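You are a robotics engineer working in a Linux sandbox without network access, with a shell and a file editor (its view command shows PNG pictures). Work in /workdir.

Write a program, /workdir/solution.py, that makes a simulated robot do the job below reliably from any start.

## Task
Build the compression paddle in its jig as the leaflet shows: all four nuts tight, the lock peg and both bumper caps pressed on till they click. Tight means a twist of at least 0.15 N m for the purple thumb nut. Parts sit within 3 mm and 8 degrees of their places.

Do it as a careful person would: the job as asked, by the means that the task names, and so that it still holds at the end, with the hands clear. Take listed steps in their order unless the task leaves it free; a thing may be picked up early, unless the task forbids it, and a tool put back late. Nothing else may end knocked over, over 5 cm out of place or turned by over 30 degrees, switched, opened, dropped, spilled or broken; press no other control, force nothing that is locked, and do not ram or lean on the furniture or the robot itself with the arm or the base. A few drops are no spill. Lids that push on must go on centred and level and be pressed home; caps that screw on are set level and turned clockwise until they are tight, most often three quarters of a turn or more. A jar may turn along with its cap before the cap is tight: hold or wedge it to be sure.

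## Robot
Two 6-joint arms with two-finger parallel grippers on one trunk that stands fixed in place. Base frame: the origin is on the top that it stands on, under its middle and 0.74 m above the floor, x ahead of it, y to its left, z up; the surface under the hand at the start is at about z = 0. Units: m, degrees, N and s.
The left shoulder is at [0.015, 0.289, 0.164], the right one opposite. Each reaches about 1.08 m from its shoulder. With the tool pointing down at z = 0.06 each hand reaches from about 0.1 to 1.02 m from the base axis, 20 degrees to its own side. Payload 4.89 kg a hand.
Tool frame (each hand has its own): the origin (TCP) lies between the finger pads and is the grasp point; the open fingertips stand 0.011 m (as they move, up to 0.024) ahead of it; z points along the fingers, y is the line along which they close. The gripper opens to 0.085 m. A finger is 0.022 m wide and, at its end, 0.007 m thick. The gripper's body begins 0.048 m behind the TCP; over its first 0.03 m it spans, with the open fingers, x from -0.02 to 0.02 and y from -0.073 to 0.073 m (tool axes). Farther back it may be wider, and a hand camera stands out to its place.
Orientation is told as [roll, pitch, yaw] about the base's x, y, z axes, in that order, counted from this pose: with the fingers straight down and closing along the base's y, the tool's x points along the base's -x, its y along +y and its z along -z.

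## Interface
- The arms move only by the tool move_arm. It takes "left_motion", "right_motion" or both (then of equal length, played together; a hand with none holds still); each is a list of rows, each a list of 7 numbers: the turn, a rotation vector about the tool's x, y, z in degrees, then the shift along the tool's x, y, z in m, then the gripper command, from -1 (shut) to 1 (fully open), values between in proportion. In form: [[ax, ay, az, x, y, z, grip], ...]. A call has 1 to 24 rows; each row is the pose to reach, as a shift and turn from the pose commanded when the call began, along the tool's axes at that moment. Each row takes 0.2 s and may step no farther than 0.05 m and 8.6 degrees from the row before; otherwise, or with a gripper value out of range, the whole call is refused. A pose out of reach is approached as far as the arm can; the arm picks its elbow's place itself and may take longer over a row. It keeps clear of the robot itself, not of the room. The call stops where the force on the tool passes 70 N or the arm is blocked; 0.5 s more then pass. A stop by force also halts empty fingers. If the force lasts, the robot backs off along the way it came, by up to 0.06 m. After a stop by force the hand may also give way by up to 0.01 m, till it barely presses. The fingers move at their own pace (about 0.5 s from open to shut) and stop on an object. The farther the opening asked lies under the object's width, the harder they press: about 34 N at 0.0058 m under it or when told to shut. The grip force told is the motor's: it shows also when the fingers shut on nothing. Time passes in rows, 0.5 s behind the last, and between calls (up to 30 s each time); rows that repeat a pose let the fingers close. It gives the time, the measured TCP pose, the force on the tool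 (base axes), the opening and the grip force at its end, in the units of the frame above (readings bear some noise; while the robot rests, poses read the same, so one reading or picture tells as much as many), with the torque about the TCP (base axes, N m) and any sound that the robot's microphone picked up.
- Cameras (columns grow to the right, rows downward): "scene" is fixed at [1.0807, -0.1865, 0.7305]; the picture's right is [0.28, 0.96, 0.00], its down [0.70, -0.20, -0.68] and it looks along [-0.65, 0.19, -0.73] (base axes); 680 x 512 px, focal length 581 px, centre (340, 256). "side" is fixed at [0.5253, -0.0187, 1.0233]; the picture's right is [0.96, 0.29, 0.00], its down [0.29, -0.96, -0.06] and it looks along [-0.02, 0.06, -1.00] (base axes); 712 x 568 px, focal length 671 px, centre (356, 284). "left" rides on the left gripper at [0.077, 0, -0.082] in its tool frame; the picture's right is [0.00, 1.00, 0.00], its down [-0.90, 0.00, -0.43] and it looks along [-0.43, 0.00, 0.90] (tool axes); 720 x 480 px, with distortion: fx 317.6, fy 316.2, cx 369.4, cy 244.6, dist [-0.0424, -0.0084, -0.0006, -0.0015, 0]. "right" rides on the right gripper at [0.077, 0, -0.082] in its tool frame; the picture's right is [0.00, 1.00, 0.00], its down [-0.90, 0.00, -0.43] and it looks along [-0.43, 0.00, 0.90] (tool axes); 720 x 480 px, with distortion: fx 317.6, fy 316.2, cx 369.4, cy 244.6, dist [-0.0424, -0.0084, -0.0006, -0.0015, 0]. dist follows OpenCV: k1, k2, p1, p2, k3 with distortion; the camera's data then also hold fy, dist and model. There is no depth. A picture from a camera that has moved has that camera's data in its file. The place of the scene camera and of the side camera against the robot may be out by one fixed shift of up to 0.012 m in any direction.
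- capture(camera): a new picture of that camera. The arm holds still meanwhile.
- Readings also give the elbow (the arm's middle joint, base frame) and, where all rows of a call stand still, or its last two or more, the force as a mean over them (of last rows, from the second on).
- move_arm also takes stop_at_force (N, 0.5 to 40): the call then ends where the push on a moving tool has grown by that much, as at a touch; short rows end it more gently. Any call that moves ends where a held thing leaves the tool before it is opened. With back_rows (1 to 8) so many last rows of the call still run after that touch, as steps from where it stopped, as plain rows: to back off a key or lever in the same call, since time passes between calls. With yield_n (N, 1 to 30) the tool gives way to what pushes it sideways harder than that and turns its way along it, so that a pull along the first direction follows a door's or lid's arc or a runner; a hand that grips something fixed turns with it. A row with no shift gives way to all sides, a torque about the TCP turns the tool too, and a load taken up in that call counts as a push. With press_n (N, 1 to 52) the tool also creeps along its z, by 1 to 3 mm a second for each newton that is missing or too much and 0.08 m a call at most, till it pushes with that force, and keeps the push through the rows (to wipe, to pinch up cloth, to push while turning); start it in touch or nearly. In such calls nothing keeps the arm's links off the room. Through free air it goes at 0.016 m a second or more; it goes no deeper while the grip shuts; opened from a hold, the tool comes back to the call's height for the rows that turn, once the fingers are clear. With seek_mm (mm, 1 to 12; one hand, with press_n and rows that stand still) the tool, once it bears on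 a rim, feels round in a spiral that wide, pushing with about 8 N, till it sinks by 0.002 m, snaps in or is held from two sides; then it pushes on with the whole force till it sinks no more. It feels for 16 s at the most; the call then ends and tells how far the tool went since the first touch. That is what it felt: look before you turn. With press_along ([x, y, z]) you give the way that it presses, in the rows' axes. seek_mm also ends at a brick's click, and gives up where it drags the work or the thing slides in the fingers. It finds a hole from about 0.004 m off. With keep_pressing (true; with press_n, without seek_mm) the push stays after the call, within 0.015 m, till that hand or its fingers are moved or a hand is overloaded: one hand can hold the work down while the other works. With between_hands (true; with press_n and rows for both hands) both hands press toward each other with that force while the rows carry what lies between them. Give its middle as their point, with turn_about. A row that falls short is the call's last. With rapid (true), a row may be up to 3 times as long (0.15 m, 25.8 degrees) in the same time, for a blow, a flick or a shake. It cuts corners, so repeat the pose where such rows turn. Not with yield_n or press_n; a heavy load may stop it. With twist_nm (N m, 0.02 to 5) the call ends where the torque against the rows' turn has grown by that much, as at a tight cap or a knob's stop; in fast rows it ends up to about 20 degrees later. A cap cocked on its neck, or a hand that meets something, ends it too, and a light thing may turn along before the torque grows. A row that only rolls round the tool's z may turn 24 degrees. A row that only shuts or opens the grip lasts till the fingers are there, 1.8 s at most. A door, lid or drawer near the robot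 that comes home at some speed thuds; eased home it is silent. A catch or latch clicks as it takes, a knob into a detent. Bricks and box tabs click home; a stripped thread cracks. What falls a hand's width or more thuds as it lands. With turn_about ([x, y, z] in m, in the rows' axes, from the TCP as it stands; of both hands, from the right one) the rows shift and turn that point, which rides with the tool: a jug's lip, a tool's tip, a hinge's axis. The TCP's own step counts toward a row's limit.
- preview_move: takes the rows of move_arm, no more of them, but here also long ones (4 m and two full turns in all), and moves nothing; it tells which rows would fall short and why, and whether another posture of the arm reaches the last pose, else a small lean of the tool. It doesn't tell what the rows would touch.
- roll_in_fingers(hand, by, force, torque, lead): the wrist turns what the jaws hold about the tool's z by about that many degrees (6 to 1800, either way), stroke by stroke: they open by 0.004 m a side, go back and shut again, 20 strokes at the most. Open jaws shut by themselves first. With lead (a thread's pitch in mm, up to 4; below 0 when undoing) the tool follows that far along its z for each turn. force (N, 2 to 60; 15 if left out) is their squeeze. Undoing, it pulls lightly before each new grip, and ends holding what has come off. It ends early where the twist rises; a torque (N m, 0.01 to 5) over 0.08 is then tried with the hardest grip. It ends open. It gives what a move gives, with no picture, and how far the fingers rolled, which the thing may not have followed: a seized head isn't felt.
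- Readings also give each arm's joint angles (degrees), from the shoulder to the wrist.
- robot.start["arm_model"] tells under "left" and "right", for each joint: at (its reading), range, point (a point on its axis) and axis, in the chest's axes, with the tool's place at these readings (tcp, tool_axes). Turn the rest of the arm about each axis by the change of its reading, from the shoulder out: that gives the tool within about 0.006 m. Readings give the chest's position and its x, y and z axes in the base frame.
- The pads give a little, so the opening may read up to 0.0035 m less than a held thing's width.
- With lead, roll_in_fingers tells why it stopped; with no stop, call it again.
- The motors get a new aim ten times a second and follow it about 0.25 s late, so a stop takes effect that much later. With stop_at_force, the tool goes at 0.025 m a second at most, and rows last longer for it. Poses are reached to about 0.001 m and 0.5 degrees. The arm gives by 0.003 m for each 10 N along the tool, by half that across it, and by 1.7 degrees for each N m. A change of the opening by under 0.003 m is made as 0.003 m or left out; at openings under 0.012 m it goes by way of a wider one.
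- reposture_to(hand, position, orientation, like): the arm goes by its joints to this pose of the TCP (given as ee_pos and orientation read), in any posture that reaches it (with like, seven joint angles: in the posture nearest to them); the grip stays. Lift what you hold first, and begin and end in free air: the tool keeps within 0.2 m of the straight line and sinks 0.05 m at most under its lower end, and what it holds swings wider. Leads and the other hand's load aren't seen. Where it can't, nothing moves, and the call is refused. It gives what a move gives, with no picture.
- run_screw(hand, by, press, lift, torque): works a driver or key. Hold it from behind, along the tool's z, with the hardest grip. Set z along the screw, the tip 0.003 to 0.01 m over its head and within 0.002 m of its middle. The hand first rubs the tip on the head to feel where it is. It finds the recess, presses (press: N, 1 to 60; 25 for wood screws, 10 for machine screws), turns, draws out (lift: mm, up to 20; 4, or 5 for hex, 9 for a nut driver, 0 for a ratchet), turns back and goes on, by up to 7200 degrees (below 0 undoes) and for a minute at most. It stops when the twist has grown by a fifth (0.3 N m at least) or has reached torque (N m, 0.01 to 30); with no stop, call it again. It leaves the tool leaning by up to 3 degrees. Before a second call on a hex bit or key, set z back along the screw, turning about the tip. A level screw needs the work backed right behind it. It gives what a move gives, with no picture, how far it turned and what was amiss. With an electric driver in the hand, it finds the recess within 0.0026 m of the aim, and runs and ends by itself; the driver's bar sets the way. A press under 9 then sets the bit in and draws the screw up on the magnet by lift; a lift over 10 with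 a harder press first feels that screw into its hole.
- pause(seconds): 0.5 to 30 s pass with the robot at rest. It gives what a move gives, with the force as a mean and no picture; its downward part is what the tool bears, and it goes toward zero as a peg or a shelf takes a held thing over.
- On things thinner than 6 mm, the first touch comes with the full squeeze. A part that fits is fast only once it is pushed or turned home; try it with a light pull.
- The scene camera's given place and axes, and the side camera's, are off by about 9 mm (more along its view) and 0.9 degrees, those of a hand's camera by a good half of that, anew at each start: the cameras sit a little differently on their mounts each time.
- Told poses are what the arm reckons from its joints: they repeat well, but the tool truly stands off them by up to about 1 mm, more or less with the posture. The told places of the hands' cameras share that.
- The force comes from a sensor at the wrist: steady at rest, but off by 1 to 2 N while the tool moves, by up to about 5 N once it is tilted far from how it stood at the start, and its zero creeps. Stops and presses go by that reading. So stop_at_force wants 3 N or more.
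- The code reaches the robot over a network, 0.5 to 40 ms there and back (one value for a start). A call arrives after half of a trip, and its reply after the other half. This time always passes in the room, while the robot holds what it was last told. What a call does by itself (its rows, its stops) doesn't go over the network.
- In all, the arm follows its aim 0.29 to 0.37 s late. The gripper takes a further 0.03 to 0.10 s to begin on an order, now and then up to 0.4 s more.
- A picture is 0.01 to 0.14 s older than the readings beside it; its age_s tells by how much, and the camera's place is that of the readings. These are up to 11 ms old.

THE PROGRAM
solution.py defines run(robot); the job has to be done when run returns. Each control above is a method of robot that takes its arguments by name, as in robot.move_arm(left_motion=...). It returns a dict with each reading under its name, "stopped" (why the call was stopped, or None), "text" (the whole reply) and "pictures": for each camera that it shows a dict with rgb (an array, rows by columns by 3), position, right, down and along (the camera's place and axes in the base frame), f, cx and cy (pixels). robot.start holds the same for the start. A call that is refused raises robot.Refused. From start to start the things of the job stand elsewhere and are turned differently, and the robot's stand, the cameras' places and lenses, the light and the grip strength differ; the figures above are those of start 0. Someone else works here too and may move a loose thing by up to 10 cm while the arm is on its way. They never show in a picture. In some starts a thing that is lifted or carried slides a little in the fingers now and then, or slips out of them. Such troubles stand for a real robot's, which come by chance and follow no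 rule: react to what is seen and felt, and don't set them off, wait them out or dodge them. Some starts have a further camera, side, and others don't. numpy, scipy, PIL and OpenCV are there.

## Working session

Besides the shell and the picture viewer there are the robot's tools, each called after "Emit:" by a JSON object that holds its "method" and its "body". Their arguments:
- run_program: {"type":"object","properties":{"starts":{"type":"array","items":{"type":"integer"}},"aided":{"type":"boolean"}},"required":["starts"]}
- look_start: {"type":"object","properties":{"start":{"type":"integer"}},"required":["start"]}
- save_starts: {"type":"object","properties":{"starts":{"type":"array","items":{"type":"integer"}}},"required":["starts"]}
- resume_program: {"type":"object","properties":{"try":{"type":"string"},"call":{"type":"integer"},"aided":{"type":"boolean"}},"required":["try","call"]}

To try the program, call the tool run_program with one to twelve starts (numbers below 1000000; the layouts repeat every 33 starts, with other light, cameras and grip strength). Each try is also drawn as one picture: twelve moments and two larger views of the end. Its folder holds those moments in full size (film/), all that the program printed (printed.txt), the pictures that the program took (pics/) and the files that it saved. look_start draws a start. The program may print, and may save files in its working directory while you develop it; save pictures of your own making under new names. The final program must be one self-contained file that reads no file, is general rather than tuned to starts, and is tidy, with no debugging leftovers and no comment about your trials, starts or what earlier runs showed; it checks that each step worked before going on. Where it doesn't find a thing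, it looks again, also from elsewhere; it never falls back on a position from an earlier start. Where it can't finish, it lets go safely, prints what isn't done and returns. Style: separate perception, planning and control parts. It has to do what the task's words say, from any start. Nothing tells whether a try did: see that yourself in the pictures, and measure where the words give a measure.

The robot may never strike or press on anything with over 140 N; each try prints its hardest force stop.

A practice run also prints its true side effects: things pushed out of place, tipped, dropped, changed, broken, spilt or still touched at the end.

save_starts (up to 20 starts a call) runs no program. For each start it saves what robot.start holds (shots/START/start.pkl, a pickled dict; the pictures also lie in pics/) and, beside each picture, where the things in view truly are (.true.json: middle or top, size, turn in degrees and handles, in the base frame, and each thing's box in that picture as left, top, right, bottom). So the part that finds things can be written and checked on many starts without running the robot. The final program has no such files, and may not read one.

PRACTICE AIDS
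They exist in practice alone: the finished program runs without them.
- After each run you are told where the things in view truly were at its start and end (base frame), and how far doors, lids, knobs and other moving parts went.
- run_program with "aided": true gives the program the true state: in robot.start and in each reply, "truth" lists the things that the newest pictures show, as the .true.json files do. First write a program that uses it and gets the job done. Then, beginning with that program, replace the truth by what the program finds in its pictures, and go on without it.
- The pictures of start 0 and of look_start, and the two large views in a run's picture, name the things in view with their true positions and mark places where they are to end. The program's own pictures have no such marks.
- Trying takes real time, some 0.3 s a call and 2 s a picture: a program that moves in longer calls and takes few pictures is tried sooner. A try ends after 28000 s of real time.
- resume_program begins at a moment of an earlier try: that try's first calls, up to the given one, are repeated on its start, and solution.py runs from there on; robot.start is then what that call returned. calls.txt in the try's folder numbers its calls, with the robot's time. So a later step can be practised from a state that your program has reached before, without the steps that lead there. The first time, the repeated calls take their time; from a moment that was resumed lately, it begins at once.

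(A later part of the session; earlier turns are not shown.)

```bash
cd /workdir && cat src/bb_colour.py src/c_view.py src/d_parts.py
```

```text
# ---------------------------------------------------------------------------
# Perception: colours, balanced on the green table top
# ---------------------------------------------------------------------------
TABLE_RGB = np.array([125.0, 152.0, 138.0])
LUMA = np.array([0.299, 0.587, 0.114])
HUES = {  # middle hue, half width, least saturation
    "orange": (22, 11, 0.50),
    "red": (358, 12, 0.52),
    "yellow": (49, 12, 0.48),
    "teal": (176, 14, 0.42),
    "purple": (312, 36, 0.19),
    "blue": (216, 15, 0.33),
}


def ramp(value, zero, one):
    return np.clip((value - zero) / (one - zero), 0, 1)


def table_gain(pictures):
    """The factors for red, green and blue that give the table its standard colour."""
    pixels = np.concatenate([rgb[::6, ::6].reshape(-1, 3) for rgb in pictures]).astype(float)
    red, green, blue = pixels.T
    chosen = (green > 1.08 * red) & (green > blue) & (red > 0.62 * green) & (green > 50)
    return TABLE_RGB / np.median(pixels[chosen], axis=0) if chosen.sum() > 100 else np.ones(3)


def membership(colour, rgb):
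    """How much, from 0 to 1, each pixel has the named colour."""
    hsv = cv2.cvtColor(np.ascontiguousarray(rgb, np.float32).reshape(1, -1, 3), cv2.COLOR_RGB2HSV)
    hue, saturation, value = np.moveaxis(hsv.reshape(rgb.shape), -1, 0)
    if colour in HUES:
        middle, width, least = HUES[colour]
        return (ramp(np.abs(wrap(hue - middle)), width + 4, width - 2) * ramp(saturation, least - 0.08, least + 0.06)
                * ramp(value, 12, 24))
    green = ramp((rgb[..., 1] - 0.5 * (rgb[..., 0] + rgb[..., 2])) / (value + 10), 0.05, 0.10)
    if colour == "table":
        return green * ramp(saturation, 0.42, 0.32) * ramp(value, 35, 55)
    neutral = ramp(saturation, 0.34, 0.22) * (1 - green)
    if colour == "dark":
        return neutral * ramp(value, 135, 105)
    return neutral * ramp(value, 35, 60)


def edge_belief(colour, inner, outer):
    """How much the colours on both sides of a step look like the end of a face of this colour."""
    fall = (inner - outer) @ LUMA
    if colour == "clear":
        return ramp(fall, 0, 6)
    if colour == "steel":
        return np.maximum(membership("grey", inner), ramp(fall, -2, -10))
    inside = membership(colour, inner)
    if colour == "dark":
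        return inside * ramp(fall, -5, -25)
    if colour == "grey":
        return inside * np.maximum(ramp(fall, -2, 12), 0.4 * ramp(np.abs(fall), 4, 20))
    return inside * np.maximum(1 - membership("grey" if colour == "paper" else colour, outer), 0.35 * ramp(fall, 3, 12))


# ---------------------------------------------------------------------------
# Perception: pictures of a hand camera
# ---------------------------------------------------------------------------
def fingertip_reach(opening):
    """How far the fingertips stand ahead of the tool's origin."""
    return float(np.interp(opening, [0.0, 0.02, 0.04, 0.06, 0.085], [0.024, 0.024, 0.0225, 0.0188, 0.011]))


def gripper(opening):
    """The gripper's body and fingers in the tool's frame."""
    gap, ahead = opening / MM / 2, fingertip_reach(opening) / MM
    boxes = [Box((-20, 20), (-58 - gap / 2.8, 58 + gap / 2.8), (-80, -48)), Box((-38, 38), (-42, 42), (-140, -74))]
    for side in SIDES:
        boxes += [Box((-11, 11), (side * gap, side * (gap + 7.5)), (ahead - 38, ahead)),
                  Box((-14, 14), (side * (gap + 4), side * (gap + 16)), (ahead - 40, ahead - 15)),
                  Box((-20, 20), (side * (gap - 1), side * (gap + 32)), (-56, ahead - 37))]
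    return Shape(*(("black", box) for box in boxes))


class Lens:
    """A hand camera's place on its tool and its colour balance; both are measured during the job."""
    NOMINAL = Pose([0.077, 0, -0.082], np.c_[Y_AXIS, unit([-0.9026, 0, -0.4305]), unit([-0.4305, 0, 0.9026])])

    def __init__(self):
        self.mount, self.gain = self.NOMINAL, np.ones(3)


class View:
    """One picture, with the pose of the tool and the opening of its fingers."""

    def __init__(self, picture, tool, opening, lens):
        self.raw, self.tool, self.opening, self.lens = picture["rgb"], tool, opening, lens
        self.focal = np.array([picture["f"], picture.get("fy", picture["f"])])
        self.centre = np.array([picture["cx"], picture["cy"]])
        self.dist = np.asarray(picture.get("dist", np.zeros(5)), float)

    @property
    def camera(self):
        return self.tool @ self.lens.mount

    def distort(self, x, y):
        k1, k2, p1, p2, k3 = self.dist
        r2 = np.minimum(x * x + y * y, 2.6)
        radial = 1 + r2 * (k1 + r2 * (k2 + r2 * k3))
        return (x * radial + 2 * p1 * x * y + p2 * (r2 + 2 * x * x),
                y * radial + 2 * p2 * x * y + p1 * (r2 + 2 * y * y))

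    def project(self, points, camera=None):
        q = (camera or self.camera).local(points)
        depth = np.maximum(q[..., 2], 0.01)
        return np.stack(self.distort(q[..., 0] / depth, q[..., 1] / depth), -1) * self.focal + self.centre

    def ray(self, pixel):
        aim = (np.asarray(pixel, float) - self.centre) / self.focal
        xy = aim.copy()
        for _ in range(12):
            xy += aim - self.distort(*xy)
        return self.camera.R @ np.r_[xy, 1]

    def shows(self, point, border=8):
        hidden = gripper(self.opening).hides(self.tool.local([point]), self.lens.mount.p, 2 * MM)[0]
        return bool(self.contains(self.project(point), border)) and not hidden

    def contains(self, pixels, border=3):
        height, width = self.raw.shape[:2]
        return np.all((pixels > border) & (pixels < np.array([width, height]) - 1 - border), -1)

    def sample(self, pixels):
        """The balanced colours at these pixels."""
        where = [pixels[..., 1], pixels[..., 0]]
        return np.stack([ndimage.map_coordinates(self.raw[..., c], where, float, order=1, mode="nearest")
                         for c in range(3)], -1) * self.lens.gain

    def silhouette(self, solids, pose):
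        """The mask of the pixels that these solids cover."""
        mask = np.zeros(self.raw.shape[:2], np.uint8)
        for solid in solids:
            pixels = np.clip(self.project(pose.at(solid.corners())), -4000, 4000)
            cv2.fillConvexPoly(mask, cv2.convexHull(np.round(pixels * 16).astype(np.int32)), 1, cv2.LINE_8, 4)
        return mask

    def open_area(self, screens=()):
        """The mask of the pixels that show neither the gripper nor one of the screens (shape, pose)."""
        covered = cv2.dilate(self.silhouette(gripper(self.opening).solids, self.tool), np.ones((7, 7), np.uint8))
        for shape, pose in screens:
            covered |= self.silhouette(shape.solids, pose)
        return 1 - covered


class TopView:
    """Pictures laid onto level planes over a square of the bench, as maps of colours."""

    def __init__(self, views, centre, half, cell, screens=()):
        self.views, self.cell, self.corner = views, cell, np.asarray(centre[:2]) - half
        steps = np.arange(int(2 * half / cell) + 1) * cell
        self.xy = np.stack(np.meshgrid(steps, steps), -1) + self.corner
        self.areas = [view.open_area(screens) for view in views]
        self.planes, self.layers = {}, {}

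    def plane(self, z):
        """For each picture, the colours that it shows on the plane and how well it shows them."""
        if z not in self.planes:
            points = np.dstack([self.xy, np.full(self.xy.shape[:2], z)])
            self.planes[z] = []
            for view, area in zip(self.views, self.areas):
                pixels, sight = view.project(points).astype(np.float32), view.camera.p - points
                smooth = cv2.GaussianBlur(view.raw, (0, 0), 0.6)
                weight = (cv2.remap(area, pixels, None, cv2.INTER_NEAREST)
                          * np.maximum(sight[..., 2], 0) ** 2 / (sight ** 2).sum(-1) ** 3)
                self.planes[z].append((cv2.remap(smooth, pixels, None, cv2.INTER_LINEAR), weight.astype(np.float32)))
        return self.planes[z]

    def seen(self, z):
        return (sum(weight for _, weight in self.plane(z)) > 0).astype(np.float32)

    def layer(self, colour, z):
        """How much each cell has the colour; "bare" is the table or a tray."""
        if colour == "bare":
            return self.layer("table", z) + self.layer("blue", z)
        if (colour, z) not in self.layers:
            total = sum(membership(colour, rgb * view.lens.gain.astype(np.float32)) * weight
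                        for view, (rgb, weight) in zip(self.views, self.plane(z)))
            self.layers[colour, z] = total / (sum(weight for _, weight in self.plane(z)) + np.float32(1e-9))
        return self.layers[colour, z]

    def read(self, layer, points):
        cells = (np.atleast_2d(points)[:, :2] - self.corner) / self.cell
        return ndimage.map_coordinates(layer, [cells[:, 1], cells[:, 0]], order=1)

    def mean_over(self, layer, offsets):
        """For each cell, the layer's mean over the points at these offsets from it."""
        cells = np.round(offsets / self.cell).astype(int)
        reach = np.abs(cells).max()
        kernel = np.zeros((2 * reach + 1, 2 * reach + 1), np.float32)
        np.add.at(kernel, (cells[:, 1] + reach, cells[:, 0] + reach), 1 / len(cells))
        return cv2.filter2D(layer, -1, kernel, borderType=cv2.BORDER_CONSTANT)

    def search(self, pattern, lift=0.0, count=6):
        """The best places of a pattern, as (score, x and y, yaw)."""
        best, best_yaw = np.zeros(self.xy.shape[:2], np.float32), np.zeros(self.xy.shape[:2])
        for yaw in pattern.yaws:
            score = 1.0
            for colour, z, points, zero, one in pattern.zones:
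                mean = self.mean_over(self.layer(colour, z * MM + lift), points @ turn(UP, yaw)[:2, :2].T * MM)
                score = score * ramp(mean, zero, one)
            best_yaw[score > best] = yaw
            best = np.maximum(best, score)
        best, found = cv2.GaussianBlur(best, (0, 0), 0.7), []
        while len(found) < count and best.max() > pattern.least:
            cell = np.unravel_index(best.argmax(), best.shape)
            found.append((float(best[cell]), self.xy[cell], float(best_yaw[cell])))
            offsets = (self.xy - self.xy[cell]) @ turn(UP, best_yaw[cell])[:2, :2]
            best[np.all(np.abs(offsets) < np.array(pattern.room) * MM, -1)] = 0
        return found


# ---------------------------------------------------------------------------
# Perception: what the things look like (mm; each stands on z = 0 of its own frame)
# ---------------------------------------------------------------------------
class Pattern:
    """A thing's look from above.

    Each zone is (colour, height, points, share that scores 0, share that scores 1); the zones' scores multiply.
    `room` holds the half sizes within which no second one is sought, `least` the lowest score of a find.
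    """

    def __init__(self, zones, yaws, room, least):
        self.zones, self.yaws, self.room, self.least = zones, yaws, room, least


def patch(x, y, step=1.0):
    return np.array(list(product(*(np.linspace(a, b, int(abs(b - a) / step) + 1) for a, b in (x, y)))))


def ring(inner, outer, y=0.0):
    points = patch((-outer, outer), (-outer, outer))
    return points[(np.hypot(*points.T) >= inner) & (np.hypot(*points.T) <= outer)] + (0, y)


def frame(x, y, width, step=1.0):
    points = patch((-x - width, x + width), (-y - width, y + width), step)
    return points[(np.abs(points[:, 0]) >= x) | (np.abs(points[:, 1]) >= y)]


def mirrored(points):
    return np.r_[points, points * (-1, 1)]


def on_leaflet(x, height):
    """The strip of the leaning sheet that lies at this height."""
    return patch(x, (-height * LEAFLET_SLANT - 2, -height * LEAFLET_SLANT + 2), 2.0)


TRAY_FLOOR = 4 * MM
TRAY = Shape(("blue", Box((-110, 110), (-140, 140), (0, 12), "skyline", 4.0, 14.0)))
TRAY_RIM = Shape(*(("blue", Box((s * 106, s * 110), (-140, 140), (8, 12))) for s in SIDES),
                 *(("blue", Box((-110, 110), (s * 136, s * 140), (8, 12))) for s in SIDES))
TRAY_PATTERN = Pattern([("blue", 12, frame(96, 126, 10, 2.0), 0.0, 1.0),
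                        ("blue", 12, frame(114, 144, 10, 2.0), 0.8, 0.0)], range(0, 180, 3), (150, 180), 0.35)

LEAFLET_LEAN = 26.8
LEAFLET_SLANT = np.tan(np.radians(LEAFLET_LEAN))
SHEET = Shape(("paper", Box((-210, 210), (-297, 0), (-0.5, 0), "top", 5.0, 5.0)), spacing=10.0)
SHEET_ON_LEAFLET = Pose(R=turn(X_AXIS, LEAFLET_LEAN - 90))
LEAFLET_PATTERN = Pattern([("grey", 12, on_leaflet((-205, 205), 12), 0.2, 1.0),
                           ("grey", 60, on_leaflet((-205, 205), 60), 0.2, 1.0),
                           ("bare", 0, patch((-205, 205), (6, 16), 2.0), 0.0, 1.0),
                           ("table", 12, mirrored(on_leaflet((218, 240), 12)), 0.0, 1.0)],
                          range(0, 360, 3), (200, 100), 0.25)


class Kind:
    """A kind of thing; `width` is what the fingers span.

    A kind with a `profile` is round about its z: it has a `radius`, is that thick over the heights of its `waist`,
    and lies on its side at `lying_tilt`.
    """

    def __init__(self, name, colour, shape, pattern, width, height, two_ended=False, profile=None, lying_tilt=90):
        self.name, self.colour, self.shape, self.pattern = name, colour, shape, pattern
        self.width, self.height, self.two_ended, self.radius = width * MM, height * MM, two_ended, None
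        if profile:
            self.radius, self.surface, self.lying_tilt = self.width / 2, turned_surface(profile), lying_tilt
            self.waist = np.linspace(*(z * MM for radius, z in profile if radius == width / 2), 15)


def round_kind(name, colour, radius, height, waist, *rims, two_ended=False):
    shape = Shape((colour, Cylinder(0, 0, radius, waist)), (colour, Cylinder(0, 0, radius - 1, (0, height), "none")),
                  *((colour, rim) for rim in rims))
    profile = [(0, 0), (radius - 1, 0), *((radius, z) for z in waist), (radius - 1, height), (0, height)]
    gap = max(1.5 * radius, 15)
    pattern = Pattern([(colour, 12, ring(0, 0.85 * radius), 0.1, 1.0), (colour, 12, ring(gap, gap + 5), 0.6, 0.0)],
                      [0], (gap, gap), 0.25)
    return Kind(name, colour, shape, pattern, 2 * radius, height, two_ended, profile)


JIG_FLOOR = 9 * MM
JIG = Kind("jig", "dark", Shape(
    ("dark", Box((-95, 95), (-93, 93), (0, 8.75), "skyline", 3.0, 5.0)),
    ("orange", Rim(0, -43, 44.7, 17, bore=False, spacing=3.0)),
    ("orange", Cylinder(0, -43, 44.7, (9, 17), "none")),
    *(("orange", Box((s * 51, s * 69), y, (9, 35), "none")) for s in SIDES for y in ((-61, -55), (-31, -25))),
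    *(("orange", Box((s * 50, s * 82), (30, 84), (9, 19.5), "none")) for s in SIDES), spacing=6.0),
    Pattern([("dark", 9, patch((-85, 85), (-83, 83), 4.0), 0.2, 0.9), ("bare", 9, frame(105, 103, 8, 4.0), 0.0, 1.0),
             ("orange", 17, ring(36, 49, -43), 0.0, 0.4)], range(0, 360, 4), (90, 90), 0.1), 186, 9)

CUP = Kind("cup", "purple", Shape(
    *(("purple", Box((s * 34, s * 70.8), (-10.9, 10.9), (18, 28), "top", 1.2)) for s in SIDES),
    *(("grey", Cylinder(s * 60, 0, 3, (28, 46), "none")) for s in SIDES),
    ("grey", Cylinder(0, 0, 40, (0, 29), "none", open_top=True)),
    ("clear", Rim(0, 0, 20.2, 3.5, spacing=2.0)), ("clear", Rim(0, 0, 18.8, 3.5, bore=False, spacing=2.0))),
    Pattern([("purple", 28, patch((42, 69), (-9, 9)), 0.2, 0.9), ("purple", 28, patch((-69, -42), (-9, 9)), 0.2, 0.9),
             ("purple", 28, ring(0, 32), 0.5, 0.0), ("purple", 28, mirrored(frame(16, 16, 6) + (60, 0)), 0.7, 0.1)],
            range(0, 180, 3), (90, 60), 0.2), 80, 28)

BLOCK = Kind("block", "grey", Shape(
    ("grey", Box((-75, 75), (-20, 20), (0, 28), "top")),
    *(("grey", Rim(s * 30, 0, 6.45, 28)) for s in SIDES),
    *(("grey", Cylinder(s * 60, 0, 3, (28, 46), "none")) for s in SIDES),
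    ("grey", Cylinder(0, 0, 4, (28, 36), "none"))),
    Pattern([("grey", 28, patch((-73, 73), (-18, 18), 2.0), 0.5, 1.0), ("grey", 28, frame(79, 24, 8, 2.0), 0.7, 0.0),
             ("bare", 14, frame(88, 33, 8, 2.0), 0.0, 0.6)], range(0, 180, 3), (90, 35), 0.2), 40, 28)

ARM_HOLES, ARM_POST = (64.75, -35.25), -68.75
ARM = Kind("side arm", "grey", Shape(
    ("grey", Box((-78.9, 78.9), (-9.05, 9.05), (0, 12), "top", 1.5)),
    *(("grey", Rim(x, 0, 3.7, 12, spacing=0.7)) for x in ARM_HOLES),
    ("grey", Cylinder(ARM_POST, 0, 4, (12, 20), "none"))),
    Pattern([("grey", 12, patch((-77, 77), (-7, 7)), 0.3, 1.0), ("grey", 12, frame(82, 12, 6), 0.5, 0.0),
             ("grey", 12, patch((83, 91), (-7, 7)), 1.3, 0.0), ("grey", 12, patch((-91, -83), (-7, 7)), 1.3, 0.0),
             ("bare", 6, frame(85, 15, 6), 0.0, 0.6)], range(0, 180, 2), (100, 15), 0.15), 18, 12, two_ended=True)

NUT = round_kind("nut", "purple", 12, 14, (0.3, 13.3), Rim(0, 0, 3.2, 14, spacing=0.7))
CAP = round_kind("cap", "teal", 8.5, 14, (0, 12.8), two_ended=True)
RED_PIN = round_kind("red pin", "red", 6, 24, (1.1, 22.8))
YELLOW_PIN = round_kind("yellow pin", "yellow", 6, 24, (1.1, 22.8))

PEG_BORE = 4.1 * MM
PEG = Kind("lock peg", "grey", Shape(
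    ("steel", Cylinder(0, 0, 9, (0, 14.5))), ("steel", Cylinder(0, 0, 5, (14.5, 21.5), "sides")),
    ("steel", Cylinder(0, 0, 8, (21.5, 27.3))), ("steel", Cylinder(0, 0, 5.1, (27.3, 30), "top", 0.6))),
    Pattern([("grey", 18, ring(0, 8), 0.05, 0.6), ("grey", 18, ring(22, 27), 0.7, 0.1)], [0], (20, 20), 0.25),
    18, 30, two_ended=True, lying_tilt=94,
    profile=[(0, 0), (9, 0), (9, 14.5), (5, 14.5), (5, 21.5), (8, 21.5), (8, 27.5), (5.3, 30), (0, 30)])

DECKS = {JIG: JIG_FLOOR, CUP: 3.5 * MM, BLOCK: 28 * MM, ARM: 12 * MM}  # where a thing dropped on these comes to rest
PARTS = {CUP: 1, BLOCK: 1, ARM: 2, NUT: 4, CAP: 2, RED_PIN: 1, YELLOW_PIN: 1, PEG: 1}
```

```bash
cd /workdir && cat src/e_fit.py src/f_bench.py
```

```text
# ---------------------------------------------------------------------------
# Perception: fitting a shape's edges to pictures
# ---------------------------------------------------------------------------
class Matches:
    """Model points (in the thing's frame) with the picture's edge found for each."""

    def __init__(self, view, points, pixels, normals, weights, looked_for):
        self.view, self.points, self.pixels, self.normals = view, points, pixels, normals
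        self.weights, self.looked_for = weights, looked_for

    def misfit(self, pose, camera=None):
        return ((self.view.project(pose.at(self.points), camera) - self.pixels) * self.normals).sum(1)


def edges_in_sight(view, shape, pose, border, screens):
    eye = view.camera.p
    edges, colours = shape.visible_edges(pose.local(eye))
    world = pose.at(edges.point)
    clear = view.contains(view.project(world), border)
    for screen, place in [(gripper(view.opening), view.tool), *screens]:
        clear &= ~screen.hides(place.local(world + 1.5 * MM * unit(eye - world)), place.local(eye), 0.7 * MM)
    return edges[clear], colours[clear]


def match_edges(view, shape, pose, reach, screens=()):
    """Look across each visible edge of the shape, up to `reach` pixels, for the colour step that ends its face."""
    edges, colours = edges_in_sight(view, shape, pose, reach + 4, screens)
    pixels = view.project(pose.at(edges.point))
    if not len(pixels):
        return Matches(view, edges.point, pixels, pixels, np.zeros(0), 0)
    tangent = unit(view.project(pose.at(edges.point + 1e-4 * edges.along)) - pixels + 1e-12)
    normal = np.c_[-tangent[:, 1], tangent[:, 0]]
    outward = view.project(pose.at(edges.point + 1e-4 * edges.out)) - pixels
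    normal *= np.where((normal * outward).sum(1) < 0, -1, 1)[:, None]

    step, pad = 0.5, 5
    offsets = np.arange(-int(reach / step) - pad, int(reach / step) + pad + 1) * step
    line = pixels[:, None] + offsets[None, :, None] * normal[:, None]
    profile = sum(view.sample(line + k * tangent[:, None]) for k in (-0.8, 0, 0.8)) / 3
    slope = ndimage.gaussian_filter1d(profile, 1.2, axis=1, order=1, mode="nearest") / step
    luma = slope @ LUMA
    strength = np.sqrt(luma ** 2 + 0.35 * ((slope - luma[..., None]) ** 2).sum(-1))
    inner, outer = profile[:, 1:-2 * pad + 1], profile[:, 2 * pad - 1:-1]
    belief = np.zeros(inner.shape[:2])
    for colour in set(colours):
        belief[colours == colour] = edge_belief(colour, inner[colours == colour], outer[colours == colour])
    before, here, after = (strength[:, pad + k:strength.shape[1] - pad + k] for k in (-1, 0, 1))
    score = (here >= before) * (here > after) * belief * here / (here + 8.0) * (here > 1.5)
    score *= np.exp(-0.5 * (offsets[pad:-pad] / (0.8 * reach)) ** 2)
    rows, best = np.arange(len(score)), score.argmax(1)
    a, b, c = before[rows, best], here[rows, best], after[rows, best]
    shift = offsets[pad:-pad][best] + step * 0.5 * (a - c) / np.minimum(a - 2 * b + c, -1e-6)
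    found = score[rows, best] > 0.05
    weights = belief[rows, best] * b / (b + 5.0)
    return Matches(view, edges.point[found], (pixels + shift[:, None] * normal)[found], normal[found],
                   weights[found], len(pixels))


def improve(misfit, unknowns, freedom, weights, reach):
    """Robust Gauss-Newton steps; `freedom` tells how far from zero each unknown may be."""
    residual = misfit(unknowns)
    jacobian = np.stack([(misfit(unknowns + 1e-6 * e) - residual) / 1e-6 for e in np.eye(len(unknowns))], 1)
    step = np.zeros(len(unknowns))
    for scale in np.geomspace(reach, max(0.7, reach / 3), 6):
        left = residual + jacobian @ step
        w = weights / (1 + (left / scale) ** 2) ** 2
        normal = jacobian.T @ (jacobian * w[:, None]) + np.diag(freedom ** -2)
        step -= np.linalg.solve(normal, jacobian.T @ (w * left) + (unknowns + step) * freedom ** -2)
    return unknowns + step


class Fit:
    """A fitted pose, with the number and the share of the looked-for edge points that agree with it."""

    def __init__(self, pose, agreeing, looked_for):
        self.pose, self.agreeing, self.share = pose, agreeing, agreeing / max(looked_for, 1)


def freedom_of(x=0.0, y=0.0, z=0.0, roll=0.0, pitch=0.0, yaw=0.0):
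    """How far a pose may shift (mm) and turn (degrees) in a fit."""
    return np.r_[np.array([x, y, z]) * MM, np.radians([roll, pitch, yaw])] + 1e-7


ON_SURFACE = freedom_of(x=20, y=20, yaw=15)


def fit_pose(views, shape, start, freedom=ON_SURFACE, axes=np.eye(3), reaches=(8, 5, 3, 2), screens=(), pivot=None):
    """Refine a pose by its edges, shifting it along the given axes and turning it about the pivot."""
    pivot = start.p if pivot is None else pivot

    def placed(step):
        R = Rotation.from_rotvec(axes @ step[3:]).as_matrix()
        return Pose(pivot + axes @ step[:3] + R @ (start.p - pivot), R @ start.R)

    def misfit(step):
        return np.concatenate([m.misfit(placed(step)) for m in matches])

    total = np.zeros(6)
    for reach in reaches:
        matches = [match_edges(view, shape, placed(total), reach, screens) for view in views]
        weights = np.concatenate([m.weights for m in matches])
        if len(weights) < 8:
            return Fit(start, 0, 1)
        total = improve(misfit, total, freedom, weights, reach)
    agreeing = int(((np.abs(misfit(total)) < 1.0) & (weights > 0.15)).sum())
    return Fit(placed(total), agreeing, sum(m.looked_for for m in matches))


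def calibrate(views, jig, screens=()):
    """Find the camera's true place on its tool, and the jig's pose, from pictures of the jig taken from all sides."""
    lens = views[0].lens
    freedom = np.r_[freedom_of(5, 5, 5, 1, 1, 1), freedom_of(x=20, y=20, yaw=5)]

    def misfit(step):
        mount, place = lens.NOMINAL.nudged(step[:6]), jig.nudged(step[6:])
        return np.concatenate([m.misfit(place, m.view.tool @ mount) for m in matches])

    total = np.zeros(12)
    rough = [fit_pose([view], JIG.shape, jig, freedom_of(20, 20, 10, yaw=5), reaches=(20, 12, 6, 3), screens=screens)
             for view in views]
    matches = [match_edges(view, JIG.shape, fit.pose, 2, screens) for view, fit in zip(views, rough)]
    for reach in (20, 6, 4, 2, 2):
        total = improve(misfit, total, freedom, np.concatenate([m.weights for m in matches]), reach)
        lens.mount = lens.NOMINAL.nudged(total[:6])
        matches = [match_edges(view, JIG.shape, jig.nudged(total[6:]), max(2, reach / 2), screens) for view in views]
    return Fit(jig.nudged(total[6:]), int((np.abs(misfit(total)) < 1.0).sum()), sum(m.looked_for for m in matches))


class Blob:
    """The patch of a round part's own colour near a point, in a window of half pixels.

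    The steel peg has no colour of its own: it shows that of the bench, except where it mirrors the room above.
    """

    def __init__(self, view, kind, point):
        self.view, self.kind = view, kind
        size = int(0.03 * view.focal[0] / np.linalg.norm(view.camera.p - point))
        self.corner = np.round(view.project(point)) - size
        pixels = np.stack(np.meshgrid(*[np.arange(0, 2 * size, 0.5)] * 2), -1) + self.corner
        rgb = view.sample(pixels)
        own = 1 - sum(membership(name, rgb) for name in ("table", *HUES)) if kind is PEG else membership(kind.colour, rgb)
        in_sight = ndimage.map_coordinates(view.open_area(), [pixels[..., 1], pixels[..., 0]], order=0)
        seen = ndimage.binary_opening(own * in_sight > 0.5, iterations=2)
        labels, _ = ndimage.label(ndimage.binary_dilation(seen, iterations=max(1, size // (6 if kind is PEG else 12))))
        central = labels[seen & (np.linalg.norm(pixels - self.corner - size, axis=-1) < 0.4 * size)]
        self.mask = ndimage.binary_fill_holes(seen & (labels == np.bincount(central, minlength=1).argmax()))
        self.sight = view.ray(pixels[self.mask].mean(0) if self.mask.any() else self.corner + size)

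    def at_height(self, z):
        """The point at this height that is seen in the patch's middle."""
        eye = self.view.camera.p
        return eye + self.sight * (z - eye[2]) / self.sight[2]

    def expected(self, pose):
        """The points of the part that belong to its patch, and the pixels that each stands for."""
        points, normals, areas = self.kind.surface
        eye = pose.local(self.view.camera.p)
        sight = unit(eye - points)
        facing = (normals * sight).sum(1)
        shown = facing > 0
        if self.kind is PEG:
            bore = (points[:, 2] < MM) & (np.hypot(points[:, 0], points[:, 1]) < PEG_BORE)
            shown &= bore | ((2 * facing[:, None] * normals - sight) @ pose.R[2] > -0.15)
            shown &= ~PEG.shape.hides(points + 0.3 * MM * normals, eye)
        world = pose.at(points[shown])
        depth = self.view.camera.local(world)[:, 2]
        scale = self.view.focal.prod() * np.linalg.norm(world - self.view.camera.p, axis=1) / depth ** 3
        return world, (areas[:, 0] * facing)[shown] * scale

    def match(self, pose):
        """Slide a pose level onto the patch; the fit's share is the overlap of the two."""
        world, areas = self.expected(pose)
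        middle = np.average(world, 0, areas)
        shift = self.at_height(middle[2]) - middle
        cells = 2 * (self.view.project(world + shift) - self.corner)
        common = areas @ ndimage.map_coordinates(self.mask, cells.T[::-1], float, order=1)
        return Fit(pose.shifted(shift), common, areas.sum() + self.mask.sum() / 4 - common)


# ---------------------------------------------------------------------------
# Perception: finding the things, and the model of the bench
# ---------------------------------------------------------------------------
LEAST_SHARE, SURE = 0.5, 0.62
LEAST_SHARE_OF = {PEG: 0.64, CAP: 0.42, RED_PIN: 0.42}
UPRIGHT_BIAS = 0.12  # from some sides a standing and a lying part look alike
NEUTRALS = ("dark", "grey")
SMALL_SHIFT = freedom_of(x=0.5, y=0.5, yaw=0.4)


class Part:
    """One thing where it was last seen; `quality` tells, from 0 to 1, how well it was recognised."""

    def __init__(self, kind, pose, quality=1.0):
        self.kind, self.pose, self.quality = kind, pose, quality

    @property
    def centre(self):
        return self.pose.at([0, 0, self.kind.height / 2])

    @property
    def bottom(self):
        return self.pose.at(self.kind.shape.corners)[:, 2].min()

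    @property
    def upright(self):
        return self.pose.tilt < 30

    @property
    def lying(self):
        return 30 <= self.pose.tilt < 150

    @property
    def screen(self):
        return self.kind.shape, self.pose

    def overlaps(self, other):
        return (flat_distance(self.centre, other.centre) < 0.8 * self.kind.width
                or self.covers(other.centre, [other.kind.colour]))

    def covers(self, xy, colours):
        """Whether a piece in one of these colours lies over the spot."""
        start = self.pose.local([[xy[0], xy[1], -0.01]])
        return any(piece.blocks(start, UP[None] @ self.pose.R, 4 * MM)[0] for name, piece in self.kind.shape.pieces
                   if name in colours and not isinstance(piece, Rim))


def resting(kind, xy, floor, yaw, tilt=0):
    """The pose of a part on the floor with its middle over xy, and its top tilted toward `yaw`."""
    part = Part(kind, Pose(R=turn(UP, yaw) @ turn(Y_AXIS, tilt)))
    return part.pose.shifted(np.r_[xy[:2] - part.centre[:2], floor - part.bottom])


def best_views(views, point, count):
    """The pictures that show the point best."""
    def rank(view):
        sight = view.camera.p - point
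        return (sight @ sight) ** 2 / max(sight[2], 1e-3)
    shown = [view for view in views if view.shows(point)]
    return sorted(shown, key=rank)[:count]


def best_fit(fits):
    return max(fits, key=lambda fit: fit.share)


def attitudes(blob, floor):
    """A round part's ways to rest on this floor, each matched to its patch of colour."""
    kind = blob.kind

    def match(yaw, tilt):
        return blob.match(resting(kind, blob.at_height(floor + kind.radius), floor, yaw, tilt))

    rough = best_fit(match(yaw, kind.lying_tilt) for yaw in range(0, 360 if kind is PEG else 180, 12))
    lying = best_fit(match(bearing(rough.pose.R[:, 2]) + yaw, kind.lying_tilt) for yaw in range(-8, 9, 2))
    return [match(0, 0), lying] + ([match(0, 180)] if kind is PEG else [])


def bore_first(part, views):
    """The pose of a cap, turned so that its foot is the end with the dark bore."""
    def steepness(view):
        return unit(view.camera.p - part.centre) @ part.pose.R[:, 2]

    view = max(views, key=lambda view: abs(steepness(view)))
    top_seen = steepness(view) > 0
    inner, outer = (view.sample(view.project(part.pose.at(padded(points * MM, top_seen * part.kind.height)))).mean()
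                    for points in (ring(0, 2), ring(5, 6.5)))
    if (inner < 0.7 * outer) == top_seen:
        return part.pose @ Pose(UP * part.kind.height, turn(X_AXIS, 180))
    return part.pose


def fit_resting(part, views, reaches, screens):
    """Slide and turn a part on its floor till its edges agree with the pictures."""
    fit = fit_pose(views, part.kind.shape, part.pose, reaches=reaches, screens=screens, pivot=part.centre)
    if part.kind is CAP:
        fit.pose = bore_first(Part(CAP, fit.pose), views)
    return fit


class Bench:
    """What is known of the table and the things on it. `built` holds the jig and the parts in it, by name."""

    def __init__(self):
        self.leaflet = self.table = None
        self.trays, self.loose, self.built = [], [], {}
        self.clutter = np.zeros((0, 3))

    @property
    def jig(self):
        return self.built[JIG.name].pose

    @property
    def parts(self):
        """All things that take up room; of the glints that look like the peg, only the likeliest counts."""
        doubtful = sorted((part for part in self.loose if part.kind is PEG), key=lambda part: part.quality)[:-1]
        return [part for part in self.loose if part not in doubtful] + list(self.built.values())

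    @property
    def screens(self):
        return [(SHEET, self.leaflet @ SHEET_ON_LEAFLET)] if self.leaflet else []

    def screens_round(self, part):
        """The things that may hide this part."""
        near = [other for other in self.parts if other is not part and flat_distance(other.centre, part.centre) < 0.2]
        return self.screens + [other.screen for other in near]

    def wanted(self, kind):
        return PARTS[kind] - sum(part.kind is kind for part in self.built.values())

    def on_table(self, xy, margin=0.0):
        return cv2.pointPolygonTest(self.table, (float(xy[0]), float(xy[1])), True) > margin

    def floor(self, xy):
        """The height at which a small part would rest on this spot."""
        inside = any(np.all(np.abs(tray.local([xy[0], xy[1], 0])[:2]) < (0.108, 0.138)) for tray in self.trays)
        return max([inside * TRAY_FLOOR] + [part.pose.p[2] + DECKS[part.kind] for part in self.built.values()
                                            if part.kind in DECKS and part.covers(xy, NEUTRALS)])

    def find_jig(self, views, centre, half):
        for _, xy, yaw in TopView(views, centre, half, 4 * MM).search(JIG.pattern, count=1):
            self.built[JIG.name] = Part(JIG, Pose.level((*xy, 0), yaw))

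    def follow_jig(self, views, screens=()):
        """Where the jig is seen to have moved, move all that is built with it; tells whether it has."""
        screens = self.screens + list(screens)
        covered = screens + [part.screen for part in self.built.values() if part.kind is not JIG]
        if fit_pose(views, JIG.shape, self.jig, SMALL_SHIFT, reaches=(2,), screens=covered).share > LEAST_SHARE:
            return False
        for _, xy, yaw in TopView(views, self.jig.p, 0.25, 4 * MM).search(JIG.pattern, count=1):
            fit = fit_pose(views, JIG.shape, Pose.level((*xy, 0), yaw), reaches=(12, 6, 3, 2), screens=screens)
            if fit.share > LEAST_SHARE and (flat_distance(fit.pose.p, self.jig.p) > 2 * MM
                                            or fit.pose.angle_to(self.jig) > 1.5):
                motion = fit.pose @ self.jig.inverse()
                for part in self.built.values():
                    part.pose = motion @ part.pose
                return True
        return False

    def find_leaflet(self, views, centre, half):
        for _, xy, yaw in TopView(views, centre, half, 4 * MM).search(LEAFLET_PATTERN, count=1):
            fit = fit_pose(views, SHEET, Pose.level((*xy, 0), yaw) @ SHEET_ON_LEAFLET, reaches=(10, 6, 4, 3))
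            self.leaflet = fit.pose @ SHEET_ON_LEAFLET.inverse()

    def find_furnishings(self, views, centre, half):
        """Find the table's outline, the trays, and any large pink heap."""
        top = TopView(views, centre, half, 4 * MM, self.screens)
        bare = ndimage.binary_opening(top.layer("bare", 0.0) > 0.7, iterations=5)
        labels, _ = ndimage.label(ndimage.binary_dilation(bare, iterations=6))
        largest = labels == 1 + np.argmax(np.bincount(labels.ravel())[1:])
        self.table = cv2.convexHull(top.xy[bare & largest].astype(np.float32))
        self.trays = [fit_pose(views, TRAY, Pose.level((*xy, 0), yaw), screens=self.screens).pose
                      for _, xy, yaw in top.search(TRAY_PATTERN, count=2)]
        heaps = [(z, ndimage.binary_opening(top.layer("purple", z) > 0.7, iterations=6)) for z in (0.02, 0.04, 0.06)]
        self.clutter = np.concatenate([np.insert(top.xy[::3, ::3][heap[::3, ::3]], 2, z, 1) for z, heap in heaps])

    def update(self, views, centre, half):
        """Bring the loose parts up to date round the centre; returns those that were seen."""
        top = TopView(views, centre, half, 1.5 * MM if half < 0.2 else 2 * MM, self.screens)
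        self.loose = [old for old in self.loose if self.wanted(old.kind) and not self.vacated(top, old)]
        seen = []
        for kind in filter(self.wanted, PARTS):
            for part in self.detect(views, top, kind):
                twins = [old for old in self.loose if old.kind is kind and old.overlaps(part)]
                if kind.radius or all(part.quality > 0.6 * old.quality for old in twins):
                    self.loose = [old for old in self.loose if old not in twins] + [part]
                    seen.append(part)
        return [part for part in seen if part in self.loose]

    def forget(self, part):
        self.loose = [other for other in self.loose if other is not part]

    def recognise(self, part, view):
        """Update the bench round a part from a close picture; returns the part as seen in it, or None."""
        seen = [other for other in self.update([view], part.centre, 0.12) if other.kind is part.kind
                and flat_distance(other.centre, part.centre) < 0.02 and (other.kind is not PEG or other.quality > SURE)]
        if seen:
            return min(seen, key=lambda other: flat_distance(other.centre, part.centre))
        return part if part in self.loose and not part.kind.radius and self.sharpen(part, [view]) else None

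    def sharpen(self, part, views):
        """Fit a loose part to close pictures; tells whether they show its edges where they were."""
        if part.kind is PEG and not part.upright:
            return False
        fit = fit_resting(part, views, (4, 3, 2), self.screens_round(part))
        found = fit.share > LEAST_SHARE and fit.agreeing > 25
        if found:
            part.pose = fit.pose
        return found

    def detect(self, views, top, kind):
        others = list(self.built.values()) + [part for part in self.loose if part.kind.width > 1.5 * kind.width
                                              or part.kind is ARM and kind is PEG]
        found = []
        for score, xy, yaw in top.search(kind.pattern, 2 * MM, 24 if kind is PEG else 10):
            best = best_views(views, np.r_[xy, kind.height], 2)
            if not best or not self.lies_in_the_open(top, kind, xy):
                continue
            fit = self.settle_round(best, kind, xy) if kind.radius else self.settle_long(best, kind, xy, yaw)
            part = Part(kind, fit.pose, score * fit.share)
            taken = any(other.covers(part.centre, NEUTRALS if kind is PEG else [kind.colour]) for other in others)
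            if fit.share > LEAST_SHARE_OF.get(kind, LEAST_SHARE) and not taken:
                found += [] if any(part.overlaps(other) for other in found) else [part]
        return found

    def settle_long(self, views, kind, xy, yaw):
        """Turn the find of a pattern into a fitted pose."""
        return best_fit(fit_resting(Part(kind, resting(kind, xy, self.floor(xy), yaw + flip)), views, (8, 5, 3, 2),
                                    self.screens) for flip in ((0, 180) if kind.two_ended else (0,)))

    def settle_round(self, views, kind, xy):
        """Find how a round part rests, and on which of the floors along the line of sight."""
        blob = Blob(views[0], kind, np.r_[xy, 0.016])
        spots = [blob.at_height(z + kind.radius) for z in np.arange(0, 0.055, 2 * MM)]
        floors = {floor for spot in spots if abs((floor := self.floor(spot)) + kind.radius - spot[2]) < 1.1 * MM}
        fits = [fit for floor in floors or [self.floor(xy)] for fit in attitudes(blob, floor)]
        if kind is PEG:
            return best_fit(fits)
        by_edges = [fit_resting(Part(kind, fit.pose), views, (4, 3, 2), self.screens) for fit in fits]
        return by_edges[np.argmax([2 * edges.share + fit.share + UPRIGHT_BIAS * Part(kind, fit.pose).upright
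                                   for edges, fit in zip(by_edges, fits)])]

    def lies_in_the_open(self, top, kind, xy):
        """A part lies on the table, in front of the leaflet; a small one has bare ground round it, or the jig."""
        x, y, _ = self.leaflet.local([xy[0], xy[1], 0])
        if not self.on_table(xy, -0.01) or np.hypot(*xy) < 0.065 or abs(x) < 0.215 and y < 0.003:
            return False
        if not kind.radius or kind is not PEG and flat_distance(xy, self.jig.p) < 0.14:
            return True
        return top.read(top.layer("bare", 2 * MM), xy + ring(20, 28) * MM).mean() > 0.3

    def vacated(self, top, part):
        middle = part.centre[:2] + ring(0, 4) * MM
        if part.kind is CUP:
            middle = np.concatenate([middle + s * 0.05 * part.pose.R[:2, 0] for s in SIDES])
        return top.read(top.layer("bare", round(part.centre[2] + 0.004, 2)), middle).mean() > 0.85

    def refit(self, name, views, screens=()):
        """Bring the pose of the jig, or of a part in it, up to date; tells whether the pictures show it there."""
        part = self.built[name]
        fit = fit_pose(views, part.kind.shape, part.pose, SMALL_SHIFT, reaches=(4, 3, 2),
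                       screens=self.screens_round(part) + list(screens))
        found = fit.share > LEAST_SHARE and fit.agreeing > 30
        if found:
            part.pose = fit.pose
        return found
```

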